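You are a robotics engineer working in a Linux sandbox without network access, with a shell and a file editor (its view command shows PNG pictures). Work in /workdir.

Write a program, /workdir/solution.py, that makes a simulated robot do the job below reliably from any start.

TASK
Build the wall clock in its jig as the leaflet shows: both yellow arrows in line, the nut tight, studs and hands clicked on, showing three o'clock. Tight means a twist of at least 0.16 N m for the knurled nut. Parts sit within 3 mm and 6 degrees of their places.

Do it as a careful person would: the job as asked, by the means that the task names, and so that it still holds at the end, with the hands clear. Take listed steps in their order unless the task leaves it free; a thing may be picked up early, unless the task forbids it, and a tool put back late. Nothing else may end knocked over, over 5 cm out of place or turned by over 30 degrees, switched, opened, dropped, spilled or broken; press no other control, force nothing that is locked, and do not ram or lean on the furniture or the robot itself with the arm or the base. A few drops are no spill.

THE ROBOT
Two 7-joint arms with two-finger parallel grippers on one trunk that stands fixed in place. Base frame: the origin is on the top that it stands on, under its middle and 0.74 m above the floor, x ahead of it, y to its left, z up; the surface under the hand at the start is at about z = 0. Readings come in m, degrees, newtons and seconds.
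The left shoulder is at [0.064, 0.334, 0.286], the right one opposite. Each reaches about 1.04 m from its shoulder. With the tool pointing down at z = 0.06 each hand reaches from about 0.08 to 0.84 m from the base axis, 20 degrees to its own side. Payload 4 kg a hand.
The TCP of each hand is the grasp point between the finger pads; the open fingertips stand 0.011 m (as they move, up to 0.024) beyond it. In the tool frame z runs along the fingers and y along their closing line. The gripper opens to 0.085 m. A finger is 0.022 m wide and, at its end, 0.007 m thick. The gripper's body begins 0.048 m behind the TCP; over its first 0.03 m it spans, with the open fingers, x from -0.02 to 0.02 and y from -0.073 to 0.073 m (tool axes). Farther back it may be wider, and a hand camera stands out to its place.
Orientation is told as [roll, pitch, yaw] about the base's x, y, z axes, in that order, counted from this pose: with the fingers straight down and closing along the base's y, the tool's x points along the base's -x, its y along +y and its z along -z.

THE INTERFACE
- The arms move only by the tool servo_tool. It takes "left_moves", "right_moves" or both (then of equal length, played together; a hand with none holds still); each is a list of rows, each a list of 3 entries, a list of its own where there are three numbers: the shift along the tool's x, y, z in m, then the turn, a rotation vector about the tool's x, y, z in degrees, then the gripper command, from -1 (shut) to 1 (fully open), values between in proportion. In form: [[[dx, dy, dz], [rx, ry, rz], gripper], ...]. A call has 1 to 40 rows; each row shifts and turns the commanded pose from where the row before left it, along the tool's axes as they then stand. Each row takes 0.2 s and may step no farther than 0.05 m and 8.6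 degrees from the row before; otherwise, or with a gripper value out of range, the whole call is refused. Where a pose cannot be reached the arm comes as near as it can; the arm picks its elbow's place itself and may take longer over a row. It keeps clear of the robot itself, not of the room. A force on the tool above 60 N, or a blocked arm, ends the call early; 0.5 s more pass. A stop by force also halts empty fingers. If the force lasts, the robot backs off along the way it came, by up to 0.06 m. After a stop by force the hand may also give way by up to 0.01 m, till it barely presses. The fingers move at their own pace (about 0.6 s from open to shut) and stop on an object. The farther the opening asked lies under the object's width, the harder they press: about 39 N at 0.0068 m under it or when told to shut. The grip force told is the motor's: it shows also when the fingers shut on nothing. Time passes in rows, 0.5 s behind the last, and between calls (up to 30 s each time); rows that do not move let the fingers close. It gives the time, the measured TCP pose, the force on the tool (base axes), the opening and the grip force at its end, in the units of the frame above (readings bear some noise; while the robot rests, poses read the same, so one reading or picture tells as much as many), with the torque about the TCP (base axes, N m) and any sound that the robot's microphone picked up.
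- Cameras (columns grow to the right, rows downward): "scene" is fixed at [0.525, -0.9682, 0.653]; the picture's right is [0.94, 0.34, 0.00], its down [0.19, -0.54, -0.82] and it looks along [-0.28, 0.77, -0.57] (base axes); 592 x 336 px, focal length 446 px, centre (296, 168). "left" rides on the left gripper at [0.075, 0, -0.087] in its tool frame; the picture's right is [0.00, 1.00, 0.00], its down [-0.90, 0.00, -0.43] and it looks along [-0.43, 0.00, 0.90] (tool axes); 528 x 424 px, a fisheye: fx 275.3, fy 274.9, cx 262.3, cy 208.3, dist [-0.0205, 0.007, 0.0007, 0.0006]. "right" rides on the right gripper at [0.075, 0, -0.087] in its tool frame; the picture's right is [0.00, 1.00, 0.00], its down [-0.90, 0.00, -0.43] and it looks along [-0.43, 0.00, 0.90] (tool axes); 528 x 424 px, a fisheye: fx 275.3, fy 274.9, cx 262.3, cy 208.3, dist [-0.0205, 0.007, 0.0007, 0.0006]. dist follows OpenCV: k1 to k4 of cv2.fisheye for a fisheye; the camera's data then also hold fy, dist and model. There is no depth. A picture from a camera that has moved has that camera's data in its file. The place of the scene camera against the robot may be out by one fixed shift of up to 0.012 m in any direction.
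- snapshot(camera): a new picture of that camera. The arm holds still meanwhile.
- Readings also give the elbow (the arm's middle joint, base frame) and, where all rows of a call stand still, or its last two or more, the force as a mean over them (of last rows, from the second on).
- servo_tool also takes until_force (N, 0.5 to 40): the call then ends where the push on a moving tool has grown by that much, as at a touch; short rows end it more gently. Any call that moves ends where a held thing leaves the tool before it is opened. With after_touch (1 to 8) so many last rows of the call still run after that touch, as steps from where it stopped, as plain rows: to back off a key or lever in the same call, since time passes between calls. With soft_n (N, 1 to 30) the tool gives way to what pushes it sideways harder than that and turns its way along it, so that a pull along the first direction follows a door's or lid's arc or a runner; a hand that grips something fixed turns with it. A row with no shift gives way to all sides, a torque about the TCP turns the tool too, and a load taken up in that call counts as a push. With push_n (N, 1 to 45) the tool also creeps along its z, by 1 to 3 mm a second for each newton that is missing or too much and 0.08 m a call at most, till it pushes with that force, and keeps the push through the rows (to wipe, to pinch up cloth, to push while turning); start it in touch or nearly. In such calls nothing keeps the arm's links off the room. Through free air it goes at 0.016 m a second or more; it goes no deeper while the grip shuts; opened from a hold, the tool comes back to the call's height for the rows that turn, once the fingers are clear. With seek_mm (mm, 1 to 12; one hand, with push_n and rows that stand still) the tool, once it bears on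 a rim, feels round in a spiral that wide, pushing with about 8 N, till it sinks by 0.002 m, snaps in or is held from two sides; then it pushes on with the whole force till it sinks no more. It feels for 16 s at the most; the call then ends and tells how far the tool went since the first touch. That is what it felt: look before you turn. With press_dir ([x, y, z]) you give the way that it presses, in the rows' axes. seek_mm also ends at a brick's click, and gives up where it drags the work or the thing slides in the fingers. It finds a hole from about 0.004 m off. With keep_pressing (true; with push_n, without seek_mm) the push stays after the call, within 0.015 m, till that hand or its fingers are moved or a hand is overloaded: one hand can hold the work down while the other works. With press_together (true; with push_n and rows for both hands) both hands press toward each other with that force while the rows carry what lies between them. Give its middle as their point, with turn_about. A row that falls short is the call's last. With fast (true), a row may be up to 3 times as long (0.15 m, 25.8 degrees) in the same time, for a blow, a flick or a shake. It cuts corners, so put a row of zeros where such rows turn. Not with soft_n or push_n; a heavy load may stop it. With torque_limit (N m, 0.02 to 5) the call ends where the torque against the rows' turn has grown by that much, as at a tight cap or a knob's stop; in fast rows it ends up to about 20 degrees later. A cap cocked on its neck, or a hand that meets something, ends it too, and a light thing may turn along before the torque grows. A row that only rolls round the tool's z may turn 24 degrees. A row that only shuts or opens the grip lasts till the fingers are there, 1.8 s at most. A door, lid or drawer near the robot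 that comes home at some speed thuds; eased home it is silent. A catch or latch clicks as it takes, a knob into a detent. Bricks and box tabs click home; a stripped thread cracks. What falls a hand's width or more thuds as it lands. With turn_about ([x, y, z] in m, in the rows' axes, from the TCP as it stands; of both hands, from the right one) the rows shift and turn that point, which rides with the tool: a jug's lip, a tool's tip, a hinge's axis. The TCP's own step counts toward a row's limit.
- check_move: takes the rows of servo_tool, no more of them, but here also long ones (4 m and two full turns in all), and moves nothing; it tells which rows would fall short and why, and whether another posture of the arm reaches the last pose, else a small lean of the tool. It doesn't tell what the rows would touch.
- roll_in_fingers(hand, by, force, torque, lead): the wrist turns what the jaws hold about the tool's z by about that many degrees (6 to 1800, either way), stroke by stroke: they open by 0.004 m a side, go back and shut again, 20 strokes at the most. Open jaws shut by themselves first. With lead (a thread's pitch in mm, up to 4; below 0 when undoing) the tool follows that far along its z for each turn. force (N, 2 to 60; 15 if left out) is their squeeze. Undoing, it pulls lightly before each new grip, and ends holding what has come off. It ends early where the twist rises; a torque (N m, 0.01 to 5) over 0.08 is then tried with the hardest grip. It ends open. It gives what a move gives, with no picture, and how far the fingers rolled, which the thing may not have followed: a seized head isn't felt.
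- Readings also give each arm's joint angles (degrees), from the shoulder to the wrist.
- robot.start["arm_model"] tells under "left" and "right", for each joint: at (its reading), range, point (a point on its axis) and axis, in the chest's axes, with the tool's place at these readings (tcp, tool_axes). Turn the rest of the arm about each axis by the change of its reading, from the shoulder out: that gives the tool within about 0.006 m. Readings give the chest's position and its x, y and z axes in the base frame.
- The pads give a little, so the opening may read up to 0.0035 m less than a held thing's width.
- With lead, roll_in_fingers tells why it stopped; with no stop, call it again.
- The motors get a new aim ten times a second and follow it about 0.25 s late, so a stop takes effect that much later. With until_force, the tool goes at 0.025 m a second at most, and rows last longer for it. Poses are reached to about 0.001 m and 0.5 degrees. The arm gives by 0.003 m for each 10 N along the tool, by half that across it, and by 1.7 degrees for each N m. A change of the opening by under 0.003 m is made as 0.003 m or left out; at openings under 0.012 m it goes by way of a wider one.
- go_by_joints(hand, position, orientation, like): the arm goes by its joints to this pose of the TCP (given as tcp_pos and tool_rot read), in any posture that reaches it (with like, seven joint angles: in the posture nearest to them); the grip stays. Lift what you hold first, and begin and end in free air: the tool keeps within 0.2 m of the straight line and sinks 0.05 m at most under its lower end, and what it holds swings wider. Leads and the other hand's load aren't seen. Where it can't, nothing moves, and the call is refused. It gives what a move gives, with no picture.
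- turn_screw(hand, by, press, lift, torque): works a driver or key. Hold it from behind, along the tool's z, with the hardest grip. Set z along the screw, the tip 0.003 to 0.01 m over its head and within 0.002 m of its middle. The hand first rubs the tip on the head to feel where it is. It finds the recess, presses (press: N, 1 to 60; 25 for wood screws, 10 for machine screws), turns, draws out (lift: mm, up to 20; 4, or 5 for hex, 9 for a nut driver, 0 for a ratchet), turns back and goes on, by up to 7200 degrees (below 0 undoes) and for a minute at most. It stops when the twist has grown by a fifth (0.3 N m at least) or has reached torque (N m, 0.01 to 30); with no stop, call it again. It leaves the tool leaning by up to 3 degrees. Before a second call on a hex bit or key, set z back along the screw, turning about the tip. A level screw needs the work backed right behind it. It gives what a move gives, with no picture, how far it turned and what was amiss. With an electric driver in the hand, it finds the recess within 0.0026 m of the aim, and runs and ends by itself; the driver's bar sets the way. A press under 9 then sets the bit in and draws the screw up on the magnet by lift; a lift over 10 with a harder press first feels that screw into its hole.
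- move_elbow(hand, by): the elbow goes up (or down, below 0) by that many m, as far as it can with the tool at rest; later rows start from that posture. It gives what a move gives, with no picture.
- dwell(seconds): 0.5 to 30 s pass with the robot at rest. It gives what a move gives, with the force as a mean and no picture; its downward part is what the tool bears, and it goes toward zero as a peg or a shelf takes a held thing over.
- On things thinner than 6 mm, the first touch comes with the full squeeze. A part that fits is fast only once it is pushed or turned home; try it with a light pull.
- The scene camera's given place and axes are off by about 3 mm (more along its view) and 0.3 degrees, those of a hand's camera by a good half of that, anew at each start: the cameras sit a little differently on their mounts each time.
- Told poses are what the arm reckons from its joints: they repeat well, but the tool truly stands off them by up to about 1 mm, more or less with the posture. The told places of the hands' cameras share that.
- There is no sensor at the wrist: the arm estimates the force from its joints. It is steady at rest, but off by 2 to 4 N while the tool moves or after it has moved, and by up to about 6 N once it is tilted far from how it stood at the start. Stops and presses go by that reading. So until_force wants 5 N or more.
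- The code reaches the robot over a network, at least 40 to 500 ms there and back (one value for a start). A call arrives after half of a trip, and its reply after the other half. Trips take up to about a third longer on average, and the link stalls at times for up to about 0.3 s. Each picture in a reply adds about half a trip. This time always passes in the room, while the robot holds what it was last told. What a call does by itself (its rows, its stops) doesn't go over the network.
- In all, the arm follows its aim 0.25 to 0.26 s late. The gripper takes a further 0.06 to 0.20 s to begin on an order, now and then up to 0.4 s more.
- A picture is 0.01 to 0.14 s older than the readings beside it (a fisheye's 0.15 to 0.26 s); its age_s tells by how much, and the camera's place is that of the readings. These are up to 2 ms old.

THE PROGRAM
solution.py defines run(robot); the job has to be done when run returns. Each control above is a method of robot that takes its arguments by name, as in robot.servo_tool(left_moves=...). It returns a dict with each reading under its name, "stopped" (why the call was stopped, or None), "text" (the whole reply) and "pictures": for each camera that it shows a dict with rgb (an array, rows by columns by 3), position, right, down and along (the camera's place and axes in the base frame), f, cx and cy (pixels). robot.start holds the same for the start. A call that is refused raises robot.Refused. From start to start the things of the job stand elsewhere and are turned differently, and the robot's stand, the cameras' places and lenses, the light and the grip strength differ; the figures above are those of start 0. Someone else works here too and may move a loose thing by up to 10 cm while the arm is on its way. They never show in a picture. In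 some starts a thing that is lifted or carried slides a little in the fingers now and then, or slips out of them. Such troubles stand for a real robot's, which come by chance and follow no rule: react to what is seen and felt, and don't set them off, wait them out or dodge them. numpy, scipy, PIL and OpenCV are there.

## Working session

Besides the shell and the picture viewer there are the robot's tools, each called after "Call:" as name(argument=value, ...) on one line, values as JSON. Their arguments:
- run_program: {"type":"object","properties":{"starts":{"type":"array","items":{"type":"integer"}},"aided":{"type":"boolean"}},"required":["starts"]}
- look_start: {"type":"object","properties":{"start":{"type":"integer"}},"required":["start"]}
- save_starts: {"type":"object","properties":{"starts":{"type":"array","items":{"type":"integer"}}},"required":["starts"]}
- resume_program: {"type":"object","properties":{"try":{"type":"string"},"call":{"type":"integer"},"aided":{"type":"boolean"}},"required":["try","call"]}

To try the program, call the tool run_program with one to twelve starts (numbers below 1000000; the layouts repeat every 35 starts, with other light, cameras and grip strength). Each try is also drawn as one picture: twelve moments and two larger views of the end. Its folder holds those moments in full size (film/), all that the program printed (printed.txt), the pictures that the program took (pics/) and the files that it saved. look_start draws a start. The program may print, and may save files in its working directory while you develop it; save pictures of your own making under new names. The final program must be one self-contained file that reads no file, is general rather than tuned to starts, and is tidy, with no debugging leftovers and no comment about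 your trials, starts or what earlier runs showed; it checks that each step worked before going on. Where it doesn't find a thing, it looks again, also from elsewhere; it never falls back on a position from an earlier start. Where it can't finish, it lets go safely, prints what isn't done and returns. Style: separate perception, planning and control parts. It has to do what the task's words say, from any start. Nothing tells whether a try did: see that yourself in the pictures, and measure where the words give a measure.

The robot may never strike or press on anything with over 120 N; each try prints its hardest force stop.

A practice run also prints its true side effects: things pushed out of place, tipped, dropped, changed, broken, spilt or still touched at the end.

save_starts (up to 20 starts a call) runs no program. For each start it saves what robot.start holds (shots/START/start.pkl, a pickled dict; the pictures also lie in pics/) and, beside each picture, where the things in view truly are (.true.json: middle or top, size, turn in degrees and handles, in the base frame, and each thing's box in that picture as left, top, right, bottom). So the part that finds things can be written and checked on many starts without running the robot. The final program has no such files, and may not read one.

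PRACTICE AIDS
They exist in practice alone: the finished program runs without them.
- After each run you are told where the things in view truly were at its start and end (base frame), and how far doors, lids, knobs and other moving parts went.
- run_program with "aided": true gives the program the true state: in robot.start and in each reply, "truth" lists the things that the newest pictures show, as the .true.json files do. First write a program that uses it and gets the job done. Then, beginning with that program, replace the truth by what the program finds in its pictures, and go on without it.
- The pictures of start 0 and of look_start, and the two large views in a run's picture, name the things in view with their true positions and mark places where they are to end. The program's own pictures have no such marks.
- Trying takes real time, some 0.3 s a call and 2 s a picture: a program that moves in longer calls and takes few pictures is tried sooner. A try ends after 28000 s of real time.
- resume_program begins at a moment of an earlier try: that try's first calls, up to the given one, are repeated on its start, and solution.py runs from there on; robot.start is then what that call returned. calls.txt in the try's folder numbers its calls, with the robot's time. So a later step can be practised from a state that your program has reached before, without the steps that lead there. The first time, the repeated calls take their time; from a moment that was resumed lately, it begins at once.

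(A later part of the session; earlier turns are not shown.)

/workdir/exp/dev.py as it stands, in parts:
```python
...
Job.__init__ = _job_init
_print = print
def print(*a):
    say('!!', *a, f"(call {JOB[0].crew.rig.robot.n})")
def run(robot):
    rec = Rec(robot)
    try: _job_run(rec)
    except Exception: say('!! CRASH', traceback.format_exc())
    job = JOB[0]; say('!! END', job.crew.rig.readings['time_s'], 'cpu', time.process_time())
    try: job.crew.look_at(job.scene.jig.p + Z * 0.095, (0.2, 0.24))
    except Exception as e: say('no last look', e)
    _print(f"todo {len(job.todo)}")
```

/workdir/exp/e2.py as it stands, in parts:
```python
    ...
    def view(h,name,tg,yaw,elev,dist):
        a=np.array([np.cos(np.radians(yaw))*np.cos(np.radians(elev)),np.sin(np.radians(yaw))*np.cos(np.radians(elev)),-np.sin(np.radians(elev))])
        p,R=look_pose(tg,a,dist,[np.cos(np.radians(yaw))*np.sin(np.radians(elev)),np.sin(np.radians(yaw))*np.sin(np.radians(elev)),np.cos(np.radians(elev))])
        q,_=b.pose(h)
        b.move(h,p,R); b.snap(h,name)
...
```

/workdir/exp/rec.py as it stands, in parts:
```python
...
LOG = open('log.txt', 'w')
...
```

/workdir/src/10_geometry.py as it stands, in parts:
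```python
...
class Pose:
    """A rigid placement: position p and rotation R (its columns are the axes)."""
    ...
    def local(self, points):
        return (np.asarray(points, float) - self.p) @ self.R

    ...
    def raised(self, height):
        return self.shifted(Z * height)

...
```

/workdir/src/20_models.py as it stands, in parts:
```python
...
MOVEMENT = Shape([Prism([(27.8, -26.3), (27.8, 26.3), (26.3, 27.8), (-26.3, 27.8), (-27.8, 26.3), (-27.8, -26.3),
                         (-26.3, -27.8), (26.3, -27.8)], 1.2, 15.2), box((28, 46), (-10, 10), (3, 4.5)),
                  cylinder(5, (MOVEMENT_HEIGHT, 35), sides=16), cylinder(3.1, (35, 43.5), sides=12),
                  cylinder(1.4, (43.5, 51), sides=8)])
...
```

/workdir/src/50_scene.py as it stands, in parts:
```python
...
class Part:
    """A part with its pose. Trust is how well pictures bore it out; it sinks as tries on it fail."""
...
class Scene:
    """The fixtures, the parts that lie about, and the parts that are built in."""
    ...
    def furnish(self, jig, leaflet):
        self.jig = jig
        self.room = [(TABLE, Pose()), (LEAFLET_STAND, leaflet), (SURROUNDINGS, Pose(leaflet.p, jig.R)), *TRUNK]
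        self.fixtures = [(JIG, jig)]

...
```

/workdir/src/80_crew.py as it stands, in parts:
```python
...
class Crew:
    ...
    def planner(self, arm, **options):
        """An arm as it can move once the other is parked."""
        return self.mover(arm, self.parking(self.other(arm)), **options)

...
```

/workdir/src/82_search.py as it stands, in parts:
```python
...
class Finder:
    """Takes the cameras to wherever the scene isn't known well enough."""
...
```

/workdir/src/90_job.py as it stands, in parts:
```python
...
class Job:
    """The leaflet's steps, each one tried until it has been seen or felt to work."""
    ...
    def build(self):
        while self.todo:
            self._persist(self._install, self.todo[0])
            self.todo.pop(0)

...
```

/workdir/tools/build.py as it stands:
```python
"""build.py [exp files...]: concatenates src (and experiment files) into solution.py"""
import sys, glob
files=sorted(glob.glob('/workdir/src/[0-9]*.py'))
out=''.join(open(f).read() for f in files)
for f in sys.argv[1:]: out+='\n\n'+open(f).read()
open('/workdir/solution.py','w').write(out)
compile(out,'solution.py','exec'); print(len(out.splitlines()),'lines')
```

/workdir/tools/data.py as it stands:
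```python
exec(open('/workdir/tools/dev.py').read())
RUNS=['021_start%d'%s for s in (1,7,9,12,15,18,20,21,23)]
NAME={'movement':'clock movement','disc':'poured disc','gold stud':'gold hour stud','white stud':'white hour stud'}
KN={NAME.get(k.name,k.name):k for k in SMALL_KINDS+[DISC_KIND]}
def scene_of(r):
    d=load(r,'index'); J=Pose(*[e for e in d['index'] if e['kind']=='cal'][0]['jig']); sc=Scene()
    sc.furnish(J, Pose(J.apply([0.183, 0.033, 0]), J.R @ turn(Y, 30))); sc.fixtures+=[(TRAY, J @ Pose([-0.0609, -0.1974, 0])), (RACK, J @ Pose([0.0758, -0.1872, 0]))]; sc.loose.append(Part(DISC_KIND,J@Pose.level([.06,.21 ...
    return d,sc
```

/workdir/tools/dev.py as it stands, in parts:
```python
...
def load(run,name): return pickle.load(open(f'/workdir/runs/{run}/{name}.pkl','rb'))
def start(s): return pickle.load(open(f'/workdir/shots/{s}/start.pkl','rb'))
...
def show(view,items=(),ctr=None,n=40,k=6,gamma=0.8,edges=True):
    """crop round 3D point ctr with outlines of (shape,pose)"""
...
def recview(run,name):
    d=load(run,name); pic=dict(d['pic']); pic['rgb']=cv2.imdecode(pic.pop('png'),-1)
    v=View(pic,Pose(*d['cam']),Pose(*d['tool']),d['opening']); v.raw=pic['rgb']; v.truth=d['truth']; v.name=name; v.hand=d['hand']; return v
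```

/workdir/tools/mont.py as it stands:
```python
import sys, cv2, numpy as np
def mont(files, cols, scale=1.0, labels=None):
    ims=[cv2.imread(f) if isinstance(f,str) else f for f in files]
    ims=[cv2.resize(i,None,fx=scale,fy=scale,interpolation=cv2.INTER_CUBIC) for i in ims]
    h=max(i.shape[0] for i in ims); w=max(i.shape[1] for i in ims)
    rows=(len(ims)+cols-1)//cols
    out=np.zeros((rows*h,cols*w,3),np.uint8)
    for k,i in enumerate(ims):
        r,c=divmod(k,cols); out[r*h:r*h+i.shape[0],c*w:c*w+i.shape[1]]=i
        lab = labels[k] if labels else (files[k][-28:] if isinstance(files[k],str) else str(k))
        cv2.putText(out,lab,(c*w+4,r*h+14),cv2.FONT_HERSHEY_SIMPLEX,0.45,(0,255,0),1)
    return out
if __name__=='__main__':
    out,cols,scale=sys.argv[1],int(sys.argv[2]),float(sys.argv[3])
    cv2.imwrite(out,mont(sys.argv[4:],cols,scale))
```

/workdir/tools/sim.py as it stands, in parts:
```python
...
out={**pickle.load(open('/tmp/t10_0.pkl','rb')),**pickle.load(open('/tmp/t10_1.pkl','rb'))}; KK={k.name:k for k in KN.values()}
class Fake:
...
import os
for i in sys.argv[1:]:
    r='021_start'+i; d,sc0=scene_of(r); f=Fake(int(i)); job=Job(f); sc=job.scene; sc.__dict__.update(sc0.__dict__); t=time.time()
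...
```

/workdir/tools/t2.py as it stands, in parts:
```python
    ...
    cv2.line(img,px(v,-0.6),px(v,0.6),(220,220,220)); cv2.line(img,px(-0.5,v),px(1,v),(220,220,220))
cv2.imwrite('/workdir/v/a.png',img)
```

Call:
run_program(starts=[0,2,9,7], aided=true)

```text
start 0: the program crashed; ended at 3 s after 1 calls; force stops 0; side effects: none; picture: runs/022_start0/film.png
truly, at the start (base frame, m): clock movement middle [0.059, -0.157, 0.026], turned -17.0 degrees; rubber washer middle [0.356, -0.302, 0.019], turned -45.0 degrees; poured disc middle [0.214, 0.066, 0.057], turned -20.0 degrees; steel washer middle [0.392, -0.339, 0.019], turned -45.0 degrees; knurled nut middle [0.467, -0.342, 0.012], turned 41.0 degrees; hour hand middle [0.408, -0.296, 0.022], turned -51.0 degrees; minute hand middle [0.471, -0.287, 0.018], turned -135.0 degrees; gold hour stud middle [0.26, -0.408, 0.008], turned -149.0 degrees; white hour stud middle [0.216, -0.215, 0.006], turned -86.0 degrees; white hour stud middle [0.629, -0.381, 0.006], turned 169.0 degrees; gold hour stud middle [0.204, -0.339, 0.008], turned 172.0 degrees; white hour stud middle [0.434, -0.006, 0.006], turned 36.0 degrees; white hour stud middle [0.321, -0.37, 0.006], turned -72.0 degrees; gold hour stud middle [0.687, -0.23, 0.008], turned -142.0 degrees; white hour stud middle [0.691, -0.112, 0.006], turned 11.0 degrees; white hour stud middle [0.574, -0.308, 0.006], turned -75.0 degrees
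truly, at the end (base frame, m): clock movement middle [0.059, -0.157, 0.026], turned -17.0 degrees; rubber washer middle [0.356, -0.302, 0.019], turned -45.0 degrees; poured disc middle [0.214, 0.066, 0.057], turned -20.0 degrees; steel washer middle [0.392, -0.339, 0.019], turned -45.0 degrees; knurled nut middle [0.467, -0.342, 0.012], turned 41.0 degrees; hour hand middle [0.408, -0.296, 0.022], turned -51.0 degrees; minute hand middle [0.471, -0.287, 0.018], turned -135.0 degrees; gold hour stud middle [0.26, -0.408, 0.008], turned -149.0 degrees; white hour stud middle [0.216, -0.215, 0.006], turned -86.0 degrees; white hour stud middle [0.629, -0.381, 0.006], turned 169.0 degrees; gold hour stud middle [0.204, -0.339, 0.008], turned 172.0 degrees; white hour stud middle [0.434, -0.006, 0.006], turned 36.0 degrees; white hour stud middle [0.321, -0.37, 0.006], turned -72.0 degrees; gold hour stud middle [0.687, -0.23, 0.008], turned -142.0 degrees; white hour stud middle [0.691, -0.112, 0.006], turned 11.0 degrees; white hour stud middle [0.574, -0.308, 0.006], turned -75.0 degrees
Traceback (most recent call last):
  File "solution.py", line 2643, in run
    try: _job_run(rec)
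         ~~~~~~~~^^^^^
  File "solution.py", line 2559, in run
    job.prepare()
    ~~~~~~~~~~~^^
  File "solution.py", line 2538, in prepare
    self.finder.find_jig()
    ~~~~~~~~~~~~~~~~~~~~^^
  File "solution.py", line 2027, in find_jig
    crew.go(arm, posture)
    ~~~~~~~^^^^^^^^^^^^^^
  File "solution.py", line 1924, in go
    self._travel(arm, posture, onward)
    ~~~~~~~~~~~~^^^^^^^^^^^^^^^^^^^^^^
  File "solution.py", line 1912, in _travel
    arm.follow(legs)
    ~~~~~~~~~~^^^^^^
  File "solution.py", line 1860, in follow
    self.glide(*goals)
    ~~~~~~~~~~^^^^^^^^
  File "solution.py", line 1834, in glide
    stopped = self.play(self.rows_through(goals, step))
  File "solution.py", line 1827, in play
    stopped = self.rig.call("servo_tool", **moves, **options)["stopped"]
              ~~~~~~~~~~~~~^^^^^^^^^^^^^^^^^^^^^^^^^^^^^^^^^^
  File "solution.py", line 1758, in call
    reply = getattr(self.robot, control)(**arguments)
  File "solution.py", line 2583, in f
    say(f"  #{s.n} {name} {opt} t={rep.get('time_s')}", *[f"{h[0]} n={len(kw.get(h+'_moves',[]))} p={np.array(rep[h+'_tcp_pos'])*1000} r={rep[h+'_tool_rot']} F={rep[h+'_wrist_force']} w={rep[h+'_width']} q={np.round(rep[h+'_joint angles']).astype(int)}" for h in hands], rep['stopped'] or '')
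    ~~~^^^^^^^^^^^^^^^^^^^^^^^^^^^^^^^^^^^^^^^^^^^^^^^^^^^^^^^^^^^^^^^^^^^^^^^^^^^^^^^^^^^^^^^^^^^^^^^^^^^^^^^^^^^^^^^^^^^^^^^^^^^^^^^^^^^^^^^^^^^^^^^^^^^^^^^^^^^^^^^^^^^^^^^^^^^^^^^^^^^^^^^^^^^^^^^^^^^^^^^^^^^^^^^^^^^^^^^^^^^^^^^^^^^^^^^^^^^^^^^^^^^^^^^^^^^^^^^^^^^^^^^^^^^^^^^^^^^^^^^^^^^^^
  File "solution.py", line 2571, in say
    print(*a, file=LOG); LOG.flush()
    ~~~~~^^^^^^^^^^^^^^
TypeError: print() got an unexpected keyword argument 'file'

During handling of the above exception, another exception occurred:

Traceback (most recent call last):
  File "solution.py", line 2644, in run
    except Exception: say('!! CRASH', traceback.format_exc())
                      ~~~^^^^^^^^^^^^^^^^^^^^^^^^^^^^^^^^^^^^
  File "solution.py", line 2571, in say
    print(*a, file=LOG); LOG.flush()
    ~~~~~^^^^^^^^^^^^^^
TypeError: print() got an unexpected keyword argument 'file'

start 2: the program crashed; ended at 1 s after 1 calls; force stops 0; side effects: none; picture: runs/022_start2/film.png
truly, at the start (base frame, m): clock movement middle [0.062, -0.203, 0.026], turned 128.0 degrees; rubber washer middle [0.32, -0.267, 0.019], turned -45.0 degrees; poured disc middle [0.179, 0.101, 0.057], turned -20.0 degrees; steel washer middle [0.357, -0.303, 0.019], turned -45.0 degrees; knurled nut middle [0.408, -0.313, 0.012], turned 29.0 degrees; hour hand middle [0.374, -0.258, 0.022], turned -45.0 degrees; minute hand middle [0.425, -0.264, 0.018], turned -134.0 degrees; gold hour stud middle [0.553, -0.282, 0.008], turned -147.0 degrees; white hour stud middle [0.209, -0.279, 0.006], turned 154.0 degrees; white hour stud middle [0.16, -0.296, 0.006], turned -179.0 degrees; gold hour stud middle [0.261, -0.155, 0.014], turned -122.0 degrees; white hour stud middle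 [0.248, -0.035, 0.012], turned -31.0 degrees; white hour stud middle [0.413, -0.04, 0.006], turned -95.0 degrees; gold hour stud middle [0.287, 0.069, 0.008], turned 148.0 degrees; white hour stud middle [0.088, -0.049, 0.006], turned 100.0 degrees; white hour stud middle [0.233, -0.207, 0.006], turned 40.0 degrees
truly, at the end (base frame, m): clock movement middle [0.062, -0.203, 0.026], turned 128.0 degrees; rubber washer middle [0.32, -0.267, 0.019], turned -45.0 degrees; poured disc middle [0.179, 0.101, 0.057], turned -20.0 degrees; steel washer middle [0.357, -0.303, 0.019], turned -45.0 degrees; knurled nut middle [0.408, -0.313, 0.012], turned 29.0 degrees; hour hand middle [0.374, -0.258, 0.022], turned -45.0 degrees; minute hand middle [0.425, -0.264, 0.018], turned -134.0 degrees; gold hour stud middle [0.553, -0.282, 0.008], turned -147.0 degrees; white hour stud middle [0.209, -0.279, 0.006], turned 154.0 degrees; white hour stud middle [0.16, -0.296, 0.006], turned -179.0 degrees; gold hour stud middle [0.261, -0.155, 0.014], turned -122.0 degrees; white hour stud middle [0.248, -0.035, 0.012], turned -31.0 degrees; white hour stud middle [0.413, -0.04, 0.006], turned -95.0 degrees; gold hour stud middle [0.287, 0.069, 0.008], turned 148.0 degrees; white hour stud middle [0.088, -0.049, 0.006], turned 100.0 degrees; white hour stud middle [0.233, -0.207, 0.006], turned 40.0 degrees
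Traceback (most recent call last):
  File "solution.py", line 2643, in run
    try: _job_run(rec)
         ~~~~~~~~^^^^^
  File "solution.py", line 2559, in run
    job.prepare()
    ~~~~~~~~~~~^^
  File "solution.py", line 2538, in prepare
    self.finder.find_jig()
    ~~~~~~~~~~~~~~~~~~~~^^
  File "solution.py", line 2023, in find_jig
    arm.glide(arm.pose.raised(0.36 - arm.pose.p[2]))
    ~~~~~~~~~^^^^^^^^^^^^^^^^^^^^^^^^^^^^^^^^^^^^^^^
  File "solution.py", line 1834, in glide
    stopped = self.play(self.rows_through(goals, step))
  File "solution.py", line 1827, in play
    stopped = self.rig.call("servo_tool", **moves, **options)["stopped"]
              ~~~~~~~~~~~~~^^^^^^^^^^^^^^^^^^^^^^^^^^^^^^^^^^
  File "solution.py", line 1758, in call
    reply = getattr(self.robot, control)(**arguments)
  File "solution.py", line 2583, in f
    say(f"  #{s.n} {name} {opt} t={rep.get('time_s')}", *[f"{h[0]} n={len(kw.get(h+'_moves',[]))} p={np.array(rep[h+'_tcp_pos'])*1000} r={rep[h+'_tool_rot']} F={rep[h+'_wrist_force']} w={rep[h+'_width']} q={np.round(rep[h+'_joint angles']).astype(int)}" for h in hands], rep['stopped'] or '')
    ~~~^^^^^^^^^^^^^^^^^^^^^^^^^^^^^^^^^^^^^^^^^^^^^^^^^^^^^^^^^^^^^^^^^^^^^^^^^^^^^^^^^^^^^^^^^^^^^^^^^^^^^^^^^^^^^^^^^^^^^^^^^^^^^^^^^^^^^^^^^^^^^^^^^^^^^^^^^^^^^^^^^^^^^^^^^^^^^^^^^^^^^^^^^^^^^^^^^^^^^^^^^^^^^^^^^^^^^^^^^^^^^^^^^^^^^^^^^^^^^^^^^^^^^^^^^^^^^^^^^^^^^^^^^^^^^^^^^^^^^^^^^^^^^
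  File "solution.py", line 2571, in say
    print(*a, file=LOG); LOG.flush()
    ~~~~~^^^^^^^^^^^^^^
TypeError: print() got an unexpected keyword argument 'file'

During handling of the above exception, another exception occurred:

Traceback (most recent call last):
  File "solution.py", line 2644, in run
    except Exception: say('!! CRASH', traceback.format_exc())
                      ~~~^^^^^^^^^^^^^^^^^^^^^^^^^^^^^^^^^^^^
  File "solution.py", line 2571, in say
    print(*a, file=LOG); LOG.flush()
    ~~~~~^^^^^^^^^^^^^^
TypeError: print() got an unexpected keyword argument 'file'

start 9: the program crashed; ended at 1 s after 1 calls; force stops 0; side effects: none; picture: runs/022_start9/film.png
truly, at the start (base frame, m): clock movement middle [0.086, 0.234, 0.026], turned 2.0 degrees; rubber washer middle [0.138, 0.035, 0.019], turned -90.0 degrees; poured disc middle [0.298, 0.395, 0.057], turned -65.0 degrees; steel washer middle [0.138, -0.017, 0.019], turned -90.0 degrees; knurled nut middle [0.163, -0.062, 0.012], turned -13.0 degrees; hour hand middle [0.182, 0.003, 0.022], turned -90.0 degrees; minute hand middle [0.239, -0.021, 0.012], turned -176.0 degrees; gold hour stud middle [0.405, 0.251, 0.008], turned 74.0 degrees; white hour stud middle [0.411, -0.091, 0.006], turned -166.0 degrees; white hour stud middle [0.107, 0.135, 0.006], turned -81.0 degrees; gold hour stud middle [0.485, -0.063, 0.008], turned 118.0 degrees; white hour stud middle [0.102, 0.102, 0.006], turned 26.0 degrees; white hour stud middle [0.149, 0.084, 0.006], turned 34.0 degrees; gold hour stud middle [0.201, -0.201, 0.008], turned 110.0 degrees; white hour stud middle [0.396, 0.155, 0.006], turned -55.0 degrees; white hour stud middle [0.017, 0.237, 0.006], turned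 -87.0 degrees
truly, at the end (base frame, m): clock movement middle [0.086, 0.234, 0.026], turned 2.0 degrees; rubber washer middle [0.138, 0.035, 0.019], turned -90.0 degrees; poured disc middle [0.298, 0.395, 0.057], turned -65.0 degrees; steel washer middle [0.138, -0.017, 0.019], turned -90.0 degrees; knurled nut middle [0.163, -0.062, 0.012], turned -13.0 degrees; hour hand middle [0.182, 0.003, 0.022], turned -90.0 degrees; minute hand middle [0.239, -0.021, 0.012], turned -176.0 degrees; gold hour stud middle [0.405, 0.251, 0.008], turned 74.0 degrees; white hour stud middle [0.411, -0.091, 0.006], turned -166.0 degrees; white hour stud middle [0.107, 0.135, 0.006], turned -81.0 degrees; gold hour stud middle [0.485, -0.063, 0.008], turned 118.0 degrees; white hour stud middle [0.102, 0.102, 0.006], turned 26.0 degrees; white hour stud middle [0.149, 0.084, 0.006], turned 34.0 degrees; gold hour stud middle [0.201, -0.201, 0.008], turned 110.0 degrees; white hour stud middle [0.396, 0.155, 0.006], turned -55.0 degrees; white hour stud middle [0.017, 0.237, 0.006], turned -87.0 degrees
Traceback (most recent call last):
  File "solution.py", line 2643, in run
    try: _job_run(rec)
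         ~~~~~~~~^^^^^
  File "solution.py", line 2559, in run
    job.prepare()
    ~~~~~~~~~~~^^
  File "solution.py", line 2538, in prepare
    self.finder.find_jig()
    ~~~~~~~~~~~~~~~~~~~~^^
  File "solution.py", line 2023, in find_jig
    arm.glide(arm.pose.raised(0.36 - arm.pose.p[2]))
    ~~~~~~~~~^^^^^^^^^^^^^^^^^^^^^^^^^^^^^^^^^^^^^^^
  File "solution.py", line 1834, in glide
    stopped = self.play(self.rows_through(goals, step))
  File "solution.py", line 1827, in play
    stopped = self.rig.call("servo_tool", **moves, **options)["stopped"]
              ~~~~~~~~~~~~~^^^^^^^^^^^^^^^^^^^^^^^^^^^^^^^^^^
  File "solution.py", line 1758, in call
    reply = getattr(self.robot, control)(**arguments)
  File "solution.py", line 2583, in f
    say(f"  #{s.n} {name} {opt} t={rep.get('time_s')}", *[f"{h[0]} n={len(kw.get(h+'_moves',[]))} p={np.array(rep[h+'_tcp_pos'])*1000} r={rep[h+'_tool_rot']} F={rep[h+'_wrist_force']} w={rep[h+'_width']} q={np.round(rep[h+'_joint angles']).astype(int)}" for h in hands], rep['stopped'] or '')
    ~~~^^^^^^^^^^^^^^^^^^^^^^^^^^^^^^^^^^^^^^^^^^^^^^^^^^^^^^^^^^^^^^^^^^^^^^^^^^^^^^^^^^^^^^^^^^^^^^^^^^^^^^^^^^^^^^^^^^^^^^^^^^^^^^^^^^^^^^^^^^^^^^^^^^^^^^^^^^^^^^^^^^^^^^^^^^^^^^^^^^^^^^^^^^^^^^^^^^^^^^^^^^^^^^^^^^^^^^^^^^^^^^^^^^^^^^^^^^^^^^^^^^^^^^^^^^^^^^^^^^^^^^^^^^^^^^^^^^^^^^^^^^^^^
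  File "solution.py", line 2571, in say
    print(*a, file=LOG); LOG.flush()
    ~~~~~^^^^^^^^^^^^^^
TypeError: print() got an unexpected keyword argument 'file'

During handling of the above exception, another exception occurred:

Traceback (most recent call last):
  File "solution.py", line 2644, in run
    except Exception: say('!! CRASH', traceback.format_exc())
                      ~~~^^^^^^^^^^^^^^^^^^^^^^^^^^^^^^^^^^^^
  File "solution.py", line 2571, in say
    print(*a, file=LOG); LOG.flush()
    ~~~~~^^^^^^^^^^^^^^
TypeError: print() got an unexpected keyword argument 'file'

start 7: the program crashed; ended at 1 s after 1 calls; force stops 0; side effects: none; picture: runs/022_start7/film.png
truly, at the start (base frame, m): clock movement middle [0.131, -0.164, 0.026], turned -50.0 degrees; rubber washer middle [0.356, -0.302, 0.019], turned -45.0 degrees; poured disc middle [0.214, 0.066, 0.057], turned -20.0 degrees; steel washer middle [0.392, -0.339, 0.019], turned -45.0 degrees; knurled nut middle [0.438, -0.362, 0.017], turned 47.0 degrees; hour hand middle [0.409, -0.293, 0.022], turned -45.0 degrees; minute hand middle [0.441, -0.26, 0.022], turned -130.0 degrees; gold hour stud middle [0.375, 0.019, 0.008], turned -165.0 degrees; white hour stud middle [0.296, -0.343, 0.006], turned -7.0 degrees; white hour stud middle [0.446, -0.071, 0.006], turned 92.0 degrees; gold hour stud middle [0.307, -0.003, 0.008], turned -26.0 degrees; white hour stud middle [0.233, -0.404, 0.006], turned -133.0 degrees; white hour stud middle [0.211, -0.195, 0.006], turned 47.0 degrees; gold hour stud middle [0.621, -0.279, 0.008], turned 94.0 degrees; white hour stud middle [0.395, -0.181, 0.012], turned 69.0 degrees; white hour stud middle [0.499, -0.385, 0.006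], turned -29.0 degrees
truly, at the end (base frame, m): clock movement middle [0.131, -0.164, 0.026], turned -50.0 degrees; rubber washer middle [0.356, -0.302, 0.019], turned -45.0 degrees; poured disc middle [0.214, 0.066, 0.057], turned -20.0 degrees; steel washer middle [0.392, -0.339, 0.019], turned -45.0 degrees; knurled nut middle [0.438, -0.362, 0.017], turned 47.0 degrees; hour hand middle [0.409, -0.293, 0.022], turned -45.0 degrees; minute hand middle [0.441, -0.26, 0.022], turned -130.0 degrees; gold hour stud middle [0.375, 0.019, 0.008], turned -165.0 degrees; white hour stud middle [0.296, -0.343, 0.006], turned -7.0 degrees; white hour stud middle [0.446, -0.071, 0.006], turned 92.0 degrees; gold hour stud middle [0.307, -0.003, 0.008], turned -26.0 degrees; white hour stud middle [0.233, -0.404, 0.006], turned -133.0 degrees; white hour stud middle [0.211, -0.195, 0.006], turned 47.0 degrees; gold hour stud middle [0.621, -0.279, 0.008], turned 94.0 degrees; white hour stud middle [0.395, -0.181, 0.012], turned 69.0 degrees; white hour stud middle [0.499, -0.385, 0.006], turned -29.0 degrees
Traceback (most recent call last):
  File "solution.py", line 2643, in run
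    try: _job_run(rec)
         ~~~~~~~~^^^^^
  File "solution.py", line 2559, in run
    job.prepare()
    ~~~~~~~~~~~^^
  File "solution.py", line 2538, in prepare
    self.finder.find_jig()
    ~~~~~~~~~~~~~~~~~~~~^^
  File "solution.py", line 2023, in find_jig
    arm.glide(arm.pose.raised(0.36 - arm.pose.p[2]))
    ~~~~~~~~~^^^^^^^^^^^^^^^^^^^^^^^^^^^^^^^^^^^^^^^
  File "solution.py", line 1834, in glide
    stopped = self.play(self.rows_through(goals, step))
  File "solution.py", line 1827, in play
    stopped = self.rig.call("servo_tool", **moves, **options)["stopped"]
              ~~~~~~~~~~~~~^^^^^^^^^^^^^^^^^^^^^^^^^^^^^^^^^^
  File "solution.py", line 1758, in call
    reply = getattr(self.robot, control)(**arguments)
  File "solution.py", line 2583, in f
    say(f"  #{s.n} {name} {opt} t={rep.get('time_s')}", *[f"{h[0]} n={len(kw.get(h+'_moves',[]))} p={np.array(rep[h+'_tcp_pos'])*1000} r={rep[h+'_tool_rot']} F={rep[h+'_wrist_force']} w={rep[h+'_width']} q={np.round(rep[h+'_joint angles']).astype(int)}" for h in hands], rep['stopped'] or '')
    ~~~^^^^^^^^^^^^^^^^^^^^^^^^^^^^^^^^^^^^^^^^^^^^^^^^^^^^^^^^^^^^^^^^^^^^^^^^^^^^^^^^^^^^^^^^^^^^^^^^^^^^^^^^^^^^^^^^^^^^^^^^^^^^^^^^^^^^^^^^^^^^^^^^^^^^^^^^^^^^^^^^^^^^^^^^^^^^^^^^^^^^^^^^^^^^^^^^^^^^^^^^^^^^^^^^^^^^^^^^^^^^^^^^^^^^^^^^^^^^^^^^^^^^^^^^^^^^^^^^^^^^^^^^^^^^^^^^^^^^^^^^^^^^^
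  File "solution.py", line 2571, in say
    print(*a, file=LOG); LOG.flush()
    ~~~~~^^^^^^^^^^^^^^
TypeError: print() got an unexpected keyword argument 'file'

During handling of the above exception, another exception occurred:

Traceback (most recent call last):
  File "solution.py", line 2644, in run
    except Exception: say('!! CRASH', traceback.format_exc())
                      ~~~^^^^^^^^^^^^^^^^^^^^^^^^^^^^^^^^^^^^
  File "solution.py", line 2571, in say
    print(*a, file=LOG); LOG.flush()
    ~~~~~^^^^^^^^^^^^^^
TypeError: print() got an unexpected keyword argument 'file'
```

```bash
cd /workdir; python3 - <<'E'
s=open('exp/rec.py').read()
s=s.replace("print(*a, file=LOG); LOG.flush()","LOG.write(' '.join(map(str, a)) + '\\n'); LOG.flush()")
open('exp/rec.py','w').write(s)
s=open('exp/dev.py').read()
s=s.replace("    _print(f\"todo {len(job.todo)}\")\n","").replace("_print = print\n","")
open('exp/dev.py','w').write(s)
# smoke test: the wrapper on the stand-in
s=open('tools/sim.py').read()
a,b=s.split("for i in sys.argv[1:]:")
open('tools/smoke.py','w').write('''import sys,os
src=open('/workdir/tools/sim.py').read()
a,b=src.split("for i in sys.argv[1:]:")
exec(a); os.makedirs('/tmp/smoke',exist_ok=True); os.chdir('/tmp/smoke'); P=print
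for f in ('rec','dev'): exec(compile(open(f'/workdir/exp/{f}.py').read(),f,'exec'))
_rep=Fake.rep
Fake.rep=lambda s,**k:{**_rep(s,**k),'pictures':{h:dict(p) for h,p in s.start['pictures'].items()}}
r='021_start9'; d,sc0=scene_of(r); _i=Job.__init__
def ini(job,robot):
    _i(job,robot); sc=job.scene; sc.__dict__.update(sc0.__dict__)
    sc.loose+=[Part(KK[n],Pose(p,Rr),tr) for n,p,Rr,tr in out[r][0] if n!='disc']
    job.todo=job.todo[:6]; job.finder.find_jig=lambda:True
Job.__init__=ini; Finder._widen=lambda *a:False; Finder._comb=lambda *a:None
run(Fake(9)); P(os.popen("grep -v '^ ' log.txt | cut -c1-200 | tail -12").read())
''')
E
OMP_NUM_THREADS=1 timeout 300 python3 tools/smoke.py; python3 tools/build.py exp/rec.py exp/dev.py
```

```text
> refit v0127 True disc@[ 0. -0. 52.] tilt 0 yaw -0.0 tr 1.00 cpu 0.0
> refit v0130 True disc@[ 0. -0. 52.] tilt 0 yaw -0.0 tr 1.00 cpu 0.0
> refit v0133 True disc@[ 0. -0. 52.] tilt 0 yaw -0.0 tr 1.00 cpu 0.0
> refit v0136 True disc@[ 0. -0. 52.] tilt 0 yaw -0.0 tr 1.00 cpu 0.0
> onseat v0139 knurled nut score 1.00 off [0. 0. 0.] yaw 0.0 cpu 0.0
== stud at 12 t=408 call 139
> move gold stud@[ 247.5 -243.2    6.5] tilt 0 yaw -158.8 tr 0.76 -> stud at 12 right cost 1.0 slant 0 spare 6.0 w 17.6
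> confirm v0146 True gold stud@[ 247.5 -243.2    6.5] tilt 0 yaw -158.8 tr 0.76 cpu 0.0
> load v0156 gold stud score 1.00 shift [0. 0. 0.] turn [0. 0. 0.]
> refit v0156 True disc@[ 0. -0. 52.] tilt 0 yaw -0.0 tr 1.00 cpu 0.0
!! The clock is built. (call 163)
!! END 450.32206962740213 cpu 10.881323703

2646 lines
```

Call:
run_program(starts=[0,2,9,7], aided=true)

```text
start 0: the program ran to its end; ended at 1007 s after 516 calls; force stops 0; side effects: none; picture: runs/023_start0/film.png
truly, at the start (base frame, m): clock movement middle [0.059, -0.157, 0.026], turned -17.0 degrees; rubber washer middle [0.356, -0.302, 0.019], turned -45.0 degrees; poured disc middle [0.214, 0.066, 0.057], turned -20.0 degrees; steel washer middle [0.392, -0.339, 0.019], turned -45.0 degrees; knurled nut middle [0.467, -0.342, 0.012], turned 41.0 degrees; hour hand middle [0.408, -0.296, 0.022], turned -51.0 degrees; minute hand middle [0.471, -0.287, 0.018], turned -135.0 degrees; gold hour stud middle [0.26, -0.408, 0.008], turned -149.0 degrees; white hour stud middle [0.216, -0.215, 0.006], turned -86.0 degrees; white hour stud middle [0.629, -0.381, 0.006], turned 169.0 degrees; gold hour stud middle [0.204, -0.339, 0.008], turned 172.0 degrees; white hour stud middle [0.434, -0.006, 0.006], turned 36.0 degrees; white hour stud middle [0.321, -0.37, 0.006], turned -72.0 degrees; gold hour stud middle [0.687, -0.23, 0.008], turned -142.0 degrees; white hour stud middle [0.691, -0.112, 0.006], turned 11.0 degrees; white hour stud middle [0.574, -0.308, 0.006], turned -75.0 degrees
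truly, at the end (base frame, m): clock movement middle [0.33, -0.123, 0.066], turned -45.0 degrees; rubber washer middle [0.324, -0.129, 0.057], turned -58.0 degrees; poured disc middle [0.214, 0.066, 0.057], turned -20.0 degrees; steel washer middle [0.392, -0.339, 0.019], turned -45.0 degrees; knurled nut middle [0.467, -0.342, 0.012], turned 41.0 degrees; hour hand middle [0.408, -0.296, 0.022], turned -51.0 degrees; minute hand middle [0.471, -0.287, 0.018], turned -135.0 degrees; gold hour stud middle [0.26, -0.408, 0.008], turned -149.0 degrees; white hour stud middle [0.216, -0.215, 0.006], turned -86.0 degrees; white hour stud middle [0.629, -0.381, 0.006], turned 169.0 degrees; gold hour stud middle [0.204, -0.339, 0.008], turned 172.0 degrees; white hour stud middle [0.434, -0.006, 0.006], turned 36.0 degrees; white hour stud middle [0.321, -0.37, 0.006], turned -72.0 degrees; gold hour stud middle [0.687, -0.23, 0.008], turned -142.0 degrees; white hour stud middle [0.691, -0.112, 0.006], turned 11.0 degrees; white hour stud middle [0.574, -0.308, 0.006], turned -75.0 degrees

start 2: the program ran to its end; ended at 1905 s after 862 calls; force stops 0; side effects: none; picture: runs/023_start2/film.png
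truly, at the start (base frame, m): clock movement middle [0.062, -0.203, 0.026], turned 128.0 degrees; rubber washer middle [0.32, -0.267, 0.019], turned -45.0 degrees; poured disc middle [0.179, 0.101, 0.057], turned -20.0 degrees; steel washer middle [0.357, -0.303, 0.019], turned -45.0 degrees; knurled nut middle [0.408, -0.313, 0.012], turned 29.0 degrees; hour hand middle [0.374, -0.258, 0.022], turned -45.0 degrees; minute hand middle [0.425, -0.264, 0.018], turned -134.0 degrees; gold hour stud middle [0.553, -0.282, 0.008], turned -147.0 degrees; white hour stud middle [0.209, -0.279, 0.006], turned 154.0 degrees; white hour stud middle [0.16, -0.296, 0.006], turned -179.0 degrees; gold hour stud middle [0.261, -0.155, 0.014], turned -122.0 degrees; white hour stud middle [0.248, -0.035, 0.012], turned -31.0 degrees; white hour stud middle [0.413, -0.04, 0.006], turned -95.0 degrees; gold hour stud middle [0.287, 0.069, 0.008], turned 148.0 degrees; white hour stud middle [0.088, -0.049, 0.006], turned 100.0 degrees; white hour stud middle [0.233, -0.207, 0.006], turned 40.0 degrees
truly, at the end (base frame, m): clock movement middle [0.295, -0.087, 0.066], turned -45.0 degrees; poured disc middle [0.288, -0.093, 0.059], turned -46.0 degrees; knurled nut middle [0.288, -0.093, 0.071], turned 31.0 degrees; hour hand middle [0.374, -0.258, 0.022], turned -45.0 degrees; minute hand middle [0.425, -0.264, 0.018], turned -134.0 degrees; gold hour stud middle [0.34, -0.146, 0.068], turned -123.0 degrees; white hour stud middle [0.209, -0.279, 0.006], turned 154.0 degrees; white hour stud middle [0.16, -0.296, 0.006], turned -179.0 degrees; white hour stud middle [0.413, -0.04, 0.006], turned -95.0 degrees; gold hour stud middle [0.341, -0.042, 0.067], turned 166.0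 degrees; white hour stud middle [0.088, -0.049, 0.006], turned 100.0 degrees; white hour stud middle [0.233, -0.207, 0.006], turned 40.0 degrees; gold hour stud middle [0.121, -0.225, 0.007], turned 180.0 degrees; white hour stud middle [0.144, -0.173, 0.006], turned -151.0 degrees; white hour stud middle [0.177, -0.228, 0.006], turned -110.0 degrees; clock leaflet middle [0.503, 0.121, 0.133], turned -45.0 degrees

start 9: the program ran to its end; ended at 505 s after 259 calls; force stops 0; side effects: none; picture: runs/023_start9/film.png
truly, at the start (base frame, m): clock movement middle [0.086, 0.234, 0.026], turned 2.0 degrees; rubber washer middle [0.138, 0.035, 0.019], turned -90.0 degrees; poured disc middle [0.298, 0.395, 0.057], turned -65.0 degrees; steel washer middle [0.138, -0.017, 0.019], turned -90.0 degrees; knurled nut middle [0.163, -0.062, 0.012], turned -13.0 degrees; hour hand middle [0.182, 0.003, 0.022], turned -90.0 degrees; minute hand middle [0.239, -0.021, 0.012], turned -176.0 degrees; gold hour stud middle [0.405, 0.251, 0.008], turned 74.0 degrees; white hour stud middle [0.411, -0.091, 0.006], turned -166.0 degrees; white hour stud middle [0.107, 0.135, 0.006], turned -81.0 degrees; gold hour stud middle [0.485, -0.063, 0.008], turned 118.0 degrees; white hour stud middle [0.102, 0.102, 0.006], turned 26.0 degrees; white hour stud middle [0.149, 0.084, 0.006], turned 34.0 degrees; gold hour stud middle [0.201, -0.201, 0.008], turned 110.0 degrees; white hour stud middle [0.396, 0.155, 0.006], turned -55.0 degrees; white hour stud middle [0.017, 0.237, 0.006], turned -87.0 degrees
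truly, at the end (base frame, m): clock movement middle [0.086, 0.234, 0.026], turned 2.0 degrees; rubber washer middle [0.138, 0.035, 0.019], turned -90.0 degrees; poured disc middle [0.298, 0.395, 0.057], turned -65.0 degrees; steel washer middle [0.138, -0.017, 0.019], turned -90.0 degrees; knurled nut middle [0.163, -0.062, 0.012], turned -13.0 degrees; hour hand middle [0.182, 0.003, 0.022], turned -90.0 degrees; minute hand middle [0.239, -0.021, 0.012], turned -176.0 degrees; gold hour stud middle [0.405, 0.251, 0.008], turned 74.0 degrees; white hour stud middle [0.411, -0.091, 0.006], turned -166.0 degrees; white hour stud middle [0.107, 0.135, 0.006], turned -81.0 degrees; gold hour stud middle [0.485, -0.063, 0.008], turned 118.0 degrees; white hour stud middle [0.102, 0.102, 0.006], turned 26.0 degrees; white hour stud middle [0.149, 0.084, 0.006], turned 34.0 degrees; gold hour stud middle [0.201, -0.201, 0.008], turned 110.0 degrees; white hour stud middle [0.396, 0.155, 0.006], turned -55.0 degrees; white hour stud middle [0.17, -0.147, 0.006], turned 71.0 degrees

start 7: the program ran to its end; ended at 3108 s after 1449 calls; force stops 0; side effects: pc pad is still touched; picture: runs/023_start7/film.png
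truly, at the start (base frame, m): clock movement middle [0.131, -0.164, 0.026], turned -50.0 degrees; rubber washer middle [0.356, -0.302, 0.019], turned -45.0 degrees; poured disc middle [0.214, 0.066, 0.057], turned -20.0 degrees; steel washer middle [0.392, -0.339, 0.019], turned -45.0 degrees; knurled nut middle [0.438, -0.362, 0.017], turned 47.0 degrees; hour hand middle [0.409, -0.293, 0.022], turned -45.0 degrees; minute hand middle [0.441, -0.26, 0.022], turned -130.0 degrees; gold hour stud middle [0.375, 0.019, 0.008], turned -165.0 degrees; white hour stud middle [0.296, -0.343, 0.006], turned -7.0 degrees; white hour stud middle [0.446, -0.071, 0.006], turned 92.0 degrees; gold hour stud middle [0.307, -0.003, 0.008], turned -26.0 degrees; white hour stud middle [0.233, -0.404, 0.006], turned -133.0 degrees; white hour stud middle [0.211, -0.195, 0.006], turned 47.0 degrees; gold hour stud middle [0.621, -0.279, 0.008], turned 94.0 degrees; white hour stud middle [0.395, -0.181, 0.012], turned 69.0 degrees; white hour stud middle [0.499, -0.385, 0.006], turned -29.0 degrees
truly, at the end (base frame, m): clock movement middle [0.331, -0.123, 0.066], turned -45.0 degrees; rubber washer middle [0.25, 0.329, 0.618], turned -14.0 degrees; poured disc middle [0.214, 0.066, 0.057], turned -20.0 degrees; steel washer middle [0.392, -0.339, 0.019], turned -45.0 degrees; knurled nut middle [0.438, -0.362, 0.017], turned 47.0 degrees; hour hand middle [0.409, -0.293, 0.022], turned -45.0 degrees; minute hand middle [0.441, -0.26, 0.022], turned -130.0 degrees; gold hour stud middle [0.375, 0.019, 0.008], turned -165.0 degrees; white hour stud middle [0.296, -0.343, 0.006], turned -7.0 degrees; white hour stud middle [0.446, -0.071, 0.006], turned 92.0 degrees;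 gold hour stud middle [0.307, -0.003, 0.008], turned -26.0 degrees; white hour stud middle [0.233, -0.404, 0.006], turned -133.0 degrees; white hour stud middle [0.211, -0.195, 0.006], turned 47.0 degrees; gold hour stud middle [0.621, -0.279, 0.008], turned 94.0 degrees; white hour stud middle [0.212, -0.26, 0.006], turned 50.0 degrees; white hour stud middle [0.499, -0.385, 0.006], turned -29.0 degrees
```

```bash
cd /workdir; cat > tools/ev.sh <<'E'
#!/bin/bash
# ev.sh run [from-line-pattern] [n] [width]: events without the raw calls
grep -v '^ ' /workdir/runs/$1/log.txt | sed -E 's/ cpu [0-9.]+$//; s/ +/ /g; s/\[ /[/g' | awk -v p="${2:-.}" '$0~p{on=1} on' | head -${3:-60} | cut -c1-${4:-190}
E
chmod +x tools/ev.sh; for s in 0 2 9 7; do echo "--- $s"; grep -E '^(!!|> inventory)' runs/023_start$s/log.txt | sed 's/ (call.*//' | uniq -c | cut -c1-180 | head -30; done
```

```text
--- 0
      1 > inventory movement:1 minute hand:1 hour hand:1 knurled nut:1 rubber washer:1 steel washer:1 gold stud:4 white stud:9 disc:1 fixtures 4 cpu 53.4
      1 !! Setback: the white stud isn't where it was.
     14 !! Setback: the disc isn't where it was.
      1 !! Giving up: too many tries.
      1 !! Not done: disc, steel washer, knurled nut, stud at 12, stud at 3, stud at 6, stud at 9, stud at 1, stud at 2, stud at 4, stud at 5, stud at 7, stud at 8, stud at 10, stu
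      1 !! END 1001.6 cpu 100.645501601
--- 2
      1 > inventory movement:1 minute hand:1 hour hand:1 knurled nut:1 rubber washer:1 steel washer:1 gold stud:4 white stud:10 disc:1 fixtures 4 cpu 68.3
      1 !! Setback: the left arm didn't get through: stopped (left hand): the held thing left the tool; the commanded pose is now the measured one.
      1 !! Setback: the disc doesn't sit right yet.
      1 !! Setback: the right arm didn't get through: stopped in row 7 (right hand): the held thing left the tool; the commanded pose is now the measured one.
      1 !! Setback: the left arm didn't get through: stopped (left hand): the held thing left the tool; the commanded pose is now the measured one.
      2 !! Setback: the fingers missed the gold stud.
      3 !! Setback: the gold stud isn't where it was.
      1 !! Giving up: too many tries.
      1 !! Not done: stud at 6, stud at 9, stud at 1, stud at 2, stud at 4, stud at 5, stud at 7, stud at 8, stud at 10, stud at 11, hour hand, minute hand
      1 !! END 1900.2 cpu 418.862145588
--- 9
      1 > inventory movement:1 minute hand:1 hour hand:1 knurled nut:1 rubber washer:1 steel washer:1 gold stud:4 white stud:8 disc:1 fixtures 4 cpu 59.1
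      1 !! Setback: no hand gets at the movement.
      4 !! Setback: the white stud isn't where it was.
      2 !! Setback: there is no free way for the right arm.
      1 !! Setback: the white stud isn't where it was.
      3 !! Setback: the white stud can't be put down as it is held.
      3 !! Setback: no hand gets at the movement.
      1 !! Giving up: too many tries.
      1 !! Not done: movement, rubber washer, disc, steel washer, knurled nut, stud at 12, stud at 3, stud at 6, stud at 9, stud at 1, stud at 2, stud at 4, stud at 5, stud at 7, s
      1 !! END 498.9 cpu 142.011257598
--- 7
      1 > inventory movement:1 minute hand:1 hour hand:1 knurled nut:1 rubber washer:1 steel washer:1 gold stud:4 white stud:8 disc:1 fixtures 4 cpu 61.1
      1 !! Setback: the rubber washer slipped out of the fingers.
     13 !! Setback: no rubber washer is in sight.
      1 !! Giving up: too many tries.
      1 !! Not done: rubber washer, disc, steel washer, knurled nut, stud at 12, stud at 3, stud at 6, stud at 9, stud at 1, stud at 2, stud at 4, stud at 5, stud at 7, stud at 8, 
      1 !! END 3101.8 cpu 200.313771866
```

```bash
cd /workdir; tools/ev.sh 023_start0 '> inventory' 32; echo; tools/ev.sh 023_start7 '== rubber' 8; n=$(grep -n 'rubber washer slipped' runs/023_start7/log.txt | cut -d: -f1); sed -n "$((n-12)),$((n+2))p" runs/023_start7/log.txt | sed -E "s/ q=\[[^]]*\]//g; s/ +/ /g" | cut -c1-200
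```

```text
> inventory movement:1 minute hand:1 hour hand:1 knurled nut:1 rubber washer:1 steel washer:1 gold stud:4 white stud:9 disc:1 fixtures 4
> move white stud@[-2.2 103.2 13.7] tilt 143 yaw -114.8 tr 0.40 -> rest 90 right cost 2.7 slant 143 spare 6.0 w 11.8
> confirm v0166 False white stud@[-2.2 103.2 13.7] tilt 143 yaw -114.8 tr 0.40
!! Setback: the white stud isn't where it was. (call 166)
> stock ['v0170', 'v0173'] at [-2.5 102.6 12.7]: white stud@[-26.5 140.6 5.9] tilt 90 yaw 119.8 tr 0.58
> search white stud missing 0 spared 0
== movement t=340 call 173
> move movement@[-214.8 163.7 -1.3] tilt 0 yaw 27.3 tr 0.61 -> movement left cost 1.8 slant 0 spare 6.0 w 55.6
> confirm v0181 True movement@[-214.7 163.4 -1.4] tilt 0 yaw 28.0 tr 0.61
> load v0188 movement score 0.67 shift [-0.7 -0. 0.1] turn [0. 1. 0.1]
> onseat v0194 movement score 0.56 off [-1.1 -0.3 0. ] yaw 0.1
== rubber washer t=376 call 194
> move rubber washer@[-100. -145.2 18.5] tilt 7 yaw -129.3 tr 0.70 -> rubber washer left cost 0.8 slant 7 spare 6.0 w 26.0
> confirm v0198 True rubber washer@[-99.6 -144.6 18.5] tilt 7 yaw -128.8 tr 0.70
> load v0205 rubber washer score 0.36 shift [-0.2 -0. 0.1] turn [-0. 1.8 -0.1]
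> refit v0205 True movement@[-0.9 -0.6 40.9] tilt 0 yaw -0.1 tr 1.00
> refit v0215 True movement@[-0.9 -0.7 40.7] tilt 0 yaw 0.6 tr 1.00
> onseat v0215 rubber washer score 0.73 off [0.3 0.1 3.5] yaw -0.5
> finish rubber washer@[-0.6 -0.6 60.2] tilt 0 yaw 36.0 tr 1.00
> refit v0219 True movement@[-2.6 -2.4 42.8] tilt 0 yaw 0.3 tr 1.00
== disc t=418 call 222
> refit v0225 True movement@[-3. -2.9 41.6] tilt 0 yaw 0.6 tr 1.00
!! Setback: the disc isn't where it was. (call 231)
== disc t=439 call 233
> search disc missing 0 spared 0
> refit v0246 True movement@[-0.6 -2.3 40.3] tilt 0 yaw 1.5 tr 1.00
!! Setback: the disc isn't where it was. (call 252)
== disc t=482 call 254
> search disc missing 0 spared 0
> refit v0267 True movement@[-0.1 -2.3 40.6] tilt 0 yaw 1.5 tr 1.00
!! Setback: the disc isn't where it was. (call 273)
== disc t=524 call 275

== rubber washer t=475 call 249
> move rubber washer@[-99.9 -144.8 18.1] tilt 0 yaw -66.6 tr 0.66 -> rubber washer left cost 0.7 slant 0 spare 6.0 w 26.0
> confirm v0253 True rubber washer@[-99.5 -145.4 18.1] tilt 0 yaw 174.4 tr 0.66
> load v0260 rubber washer score 0.43 shift [-1.8 -0.2 0. ] turn [0. 0.5 -0.1]
> refit v0260 True movement@[0.3 -2. 40.4] tilt 0 yaw 2.9 tr 1.00
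!! Setback: the rubber washer slipped out of the fingers. (call 262)
== rubber washer t=497 call 263
> stock ['v0266', 'v0269'] at [0.2 -1.8 61.6]: 
 #254 servo_tool {} t=482.6 l n=1 p=[ 356.1 -302.8 54.4] r=[0.2, 0.0, 173.6] F=[-3.0, 2.1, 0.0] w=0.0381 
 #255 servo_tool {'until_force': 8.0} t=484.4 l n=5 p=[ 355.9 -299.8 37.4] r=[0.1, 0.0, 174.1] F=[-2.7, 3.0, -0.7] w=0.0381 
 #256 servo_tool {} t=485.5 l n=1 p=[ 355.8 -300.1 37.7] r=[0.1, 0.0, 174.1] F=[-3.0, 2.3, -0.8] w=0.0253 
 #257 servo_tool {} t=486.7 l n=2 p=[ 356.6 -299.6 87.5] r=[-0.1, -0.1, 174.2] F=[-3.4, 1.5, -3.7] w=0.0253 
 #258 servo_tool {} t=489.1 l n=8 p=[ 323.3 -130.6 131.3] r=[0.4, -0.3, -159.3] F=[-2.9, 2.1, -0.4] w=0.0253 
 #259 dwell {'seconds': 0.5} t=490.3 
 #260 snapshot {'camera': 'left'} t=None 
> load v0260 rubber washer score 0.43 shift [-1.8 -0.2 0. ] turn [ 0. 0.5 -0.1]
> refit v0260 True movement@[ 0.3 -2. 40.4] tilt 0 yaw 2.9 tr 1.00 cpu 0.0
 #261 servo_tool {} t=492.1 l n=3 p=[ 326.8 -129.7 113.8] r=[0.2, -0.8, -159.4] F=[-3.1, 5.3, 1.0] w=0.0253 
 #262 servo_tool {'until_force': 6.0} t=496.0 l n=17 p=[ 326.4 -129.3 82.5] r=[0.0, -0.3, -159.4] F=[-5.2, 1.4, 1.6] w=0.0235 stopped in row 17 (left hand): the held thing left the tool; the commanded
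 TEXT stopped in row 17 (left hand): the held thing left the tool; the commanded pose is now the measured one
!! Setback: the rubber washer slipped out of the fingers. (call 262)
 #263 servo_tool {} t=497.1 l n=2 p=[ 326.3 -129.5 113. ] r=[0.2, -0.3, -159.4] F=[-2.3, 2.8, -2.0] w=0.0235 
== rubber washer t=497 call 263
```

```bash
cd /workdir; cat >> tools/dev.py <<'E'
def state(run,call=None):
    fs=sorted(glob.glob(f'/workdir/runs/{run}/state*.pkl'))
    if call is not None: fs=[f for f in fs if int(f[-8:-4])<=call] or fs[:1]
    d=pickle.load(open(fs[-1],'rb')); G=globals(); sc=Scene(); sc.furnish(Pose(*d['jig']),Pose(*d['leaflet']))
    sc.fixtures=[(G[n],Pose(*p)) for n,p in d['fixtures']]; sc.loose=[Part(G[n],Pose(*p),t,m) for n,p,t,m in d['loose']]; sc.built=[Part(G[n],Pose(*p)) for n,p in d['built']]
    sc.saved=d; return sc
def tr(view,name=''):
    t=view.truth or []; t=t.get('things',t) if isinstance(t,dict) else t
    return [x for x in t if name in x['name']]
def grid(ims,cols,path='/workdir/v/a.png'):
    h=max(i.shape[0] for i in ims); w=max(i.shape[1] for i in ims); rows=(len(ims)+cols-1)//cols; out=np.zeros((rows*h,cols*w,3),np.uint8)
    for n,i in enumerate(ims): out[n//cols*h:n//cols*h+i.shape[0],n%cols*w:n%cols*w+i.shape[1]]=i
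    cv2.imwrite(path,out)
def label(im,t): cv2.putText(im,t,(4,14),0,0.45,(0,255,255),1); return im
E
cat > /tmp/a.py <<'E'
exec(open('/workdir/tools/dev.py').read())
r='023_start0'; sc=state(r,222); ims=[]
for n in ('v0194','v0205','v0215','v0219','v0225','v0246'):
    v=recview(r,n); t=tr(v,'movement'); 
    if n=='v0194': print(t)
    print(n,[(np.round(sc.jig.local(x['middle'])*1000,1)) for x in tr(v,'movement')+tr(v,'rubber')])
    ims.append(label(show(v,[(MOVEMENT,sc.jig.raised(0.04))],sc.jig.p+Z*0.06,n=80,k=2.5),n))
grid(ims,3)
E
python3 /tmp/a.py
```

```text
[{'name': 'clock movement', 'centre': [0.33, -0.123, 0.066], 'size': [0.056, 0.074, 0.051], 'yaw': -45.0, 'tilt': 0, 'foot_top_z': [0.04, 0.091]}]Traceback (most recent call last):
  File "/tmp/a.py", line 6, in <module>
    print(n,[(np.round(sc.jig.local(x['middle'])*1000,1)) for x in tr(v,'movement')+tr(v,'rubber')])
                                    ~^^^^^^^^^^
KeyError: 'middle'
```

```bash
cd /workdir; sed -i "s/x\['middle'\]/x['centre']/; /if n=='v0194': print/d" /tmp/a.py; python3 /tmp/a.py
```

```text
v0194 [array([ 8.2,  0.1, 66.1]), array([-100. , -144.9,   19.2])]
v0205 [array([ 8.2,  0.1, 66.1]), array([ -1.7,   0.1, 110.1])]
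v0215 [array([ 8.2,  0.1, 66.1]), array([-0.3,  0.1, 57.1])]
v0219 [array([ 8.2,  0.1, 66.1]), array([-0.3,  0.1, 57.1])]
v0225 [array([ 8.2,  0.1, 66.1]), array([-0.3,  0.1, 57.1])]
v0246 [array([ 8.2,  0.1, 66.1]), array([-0.3,  0.1, 57.1])]
```

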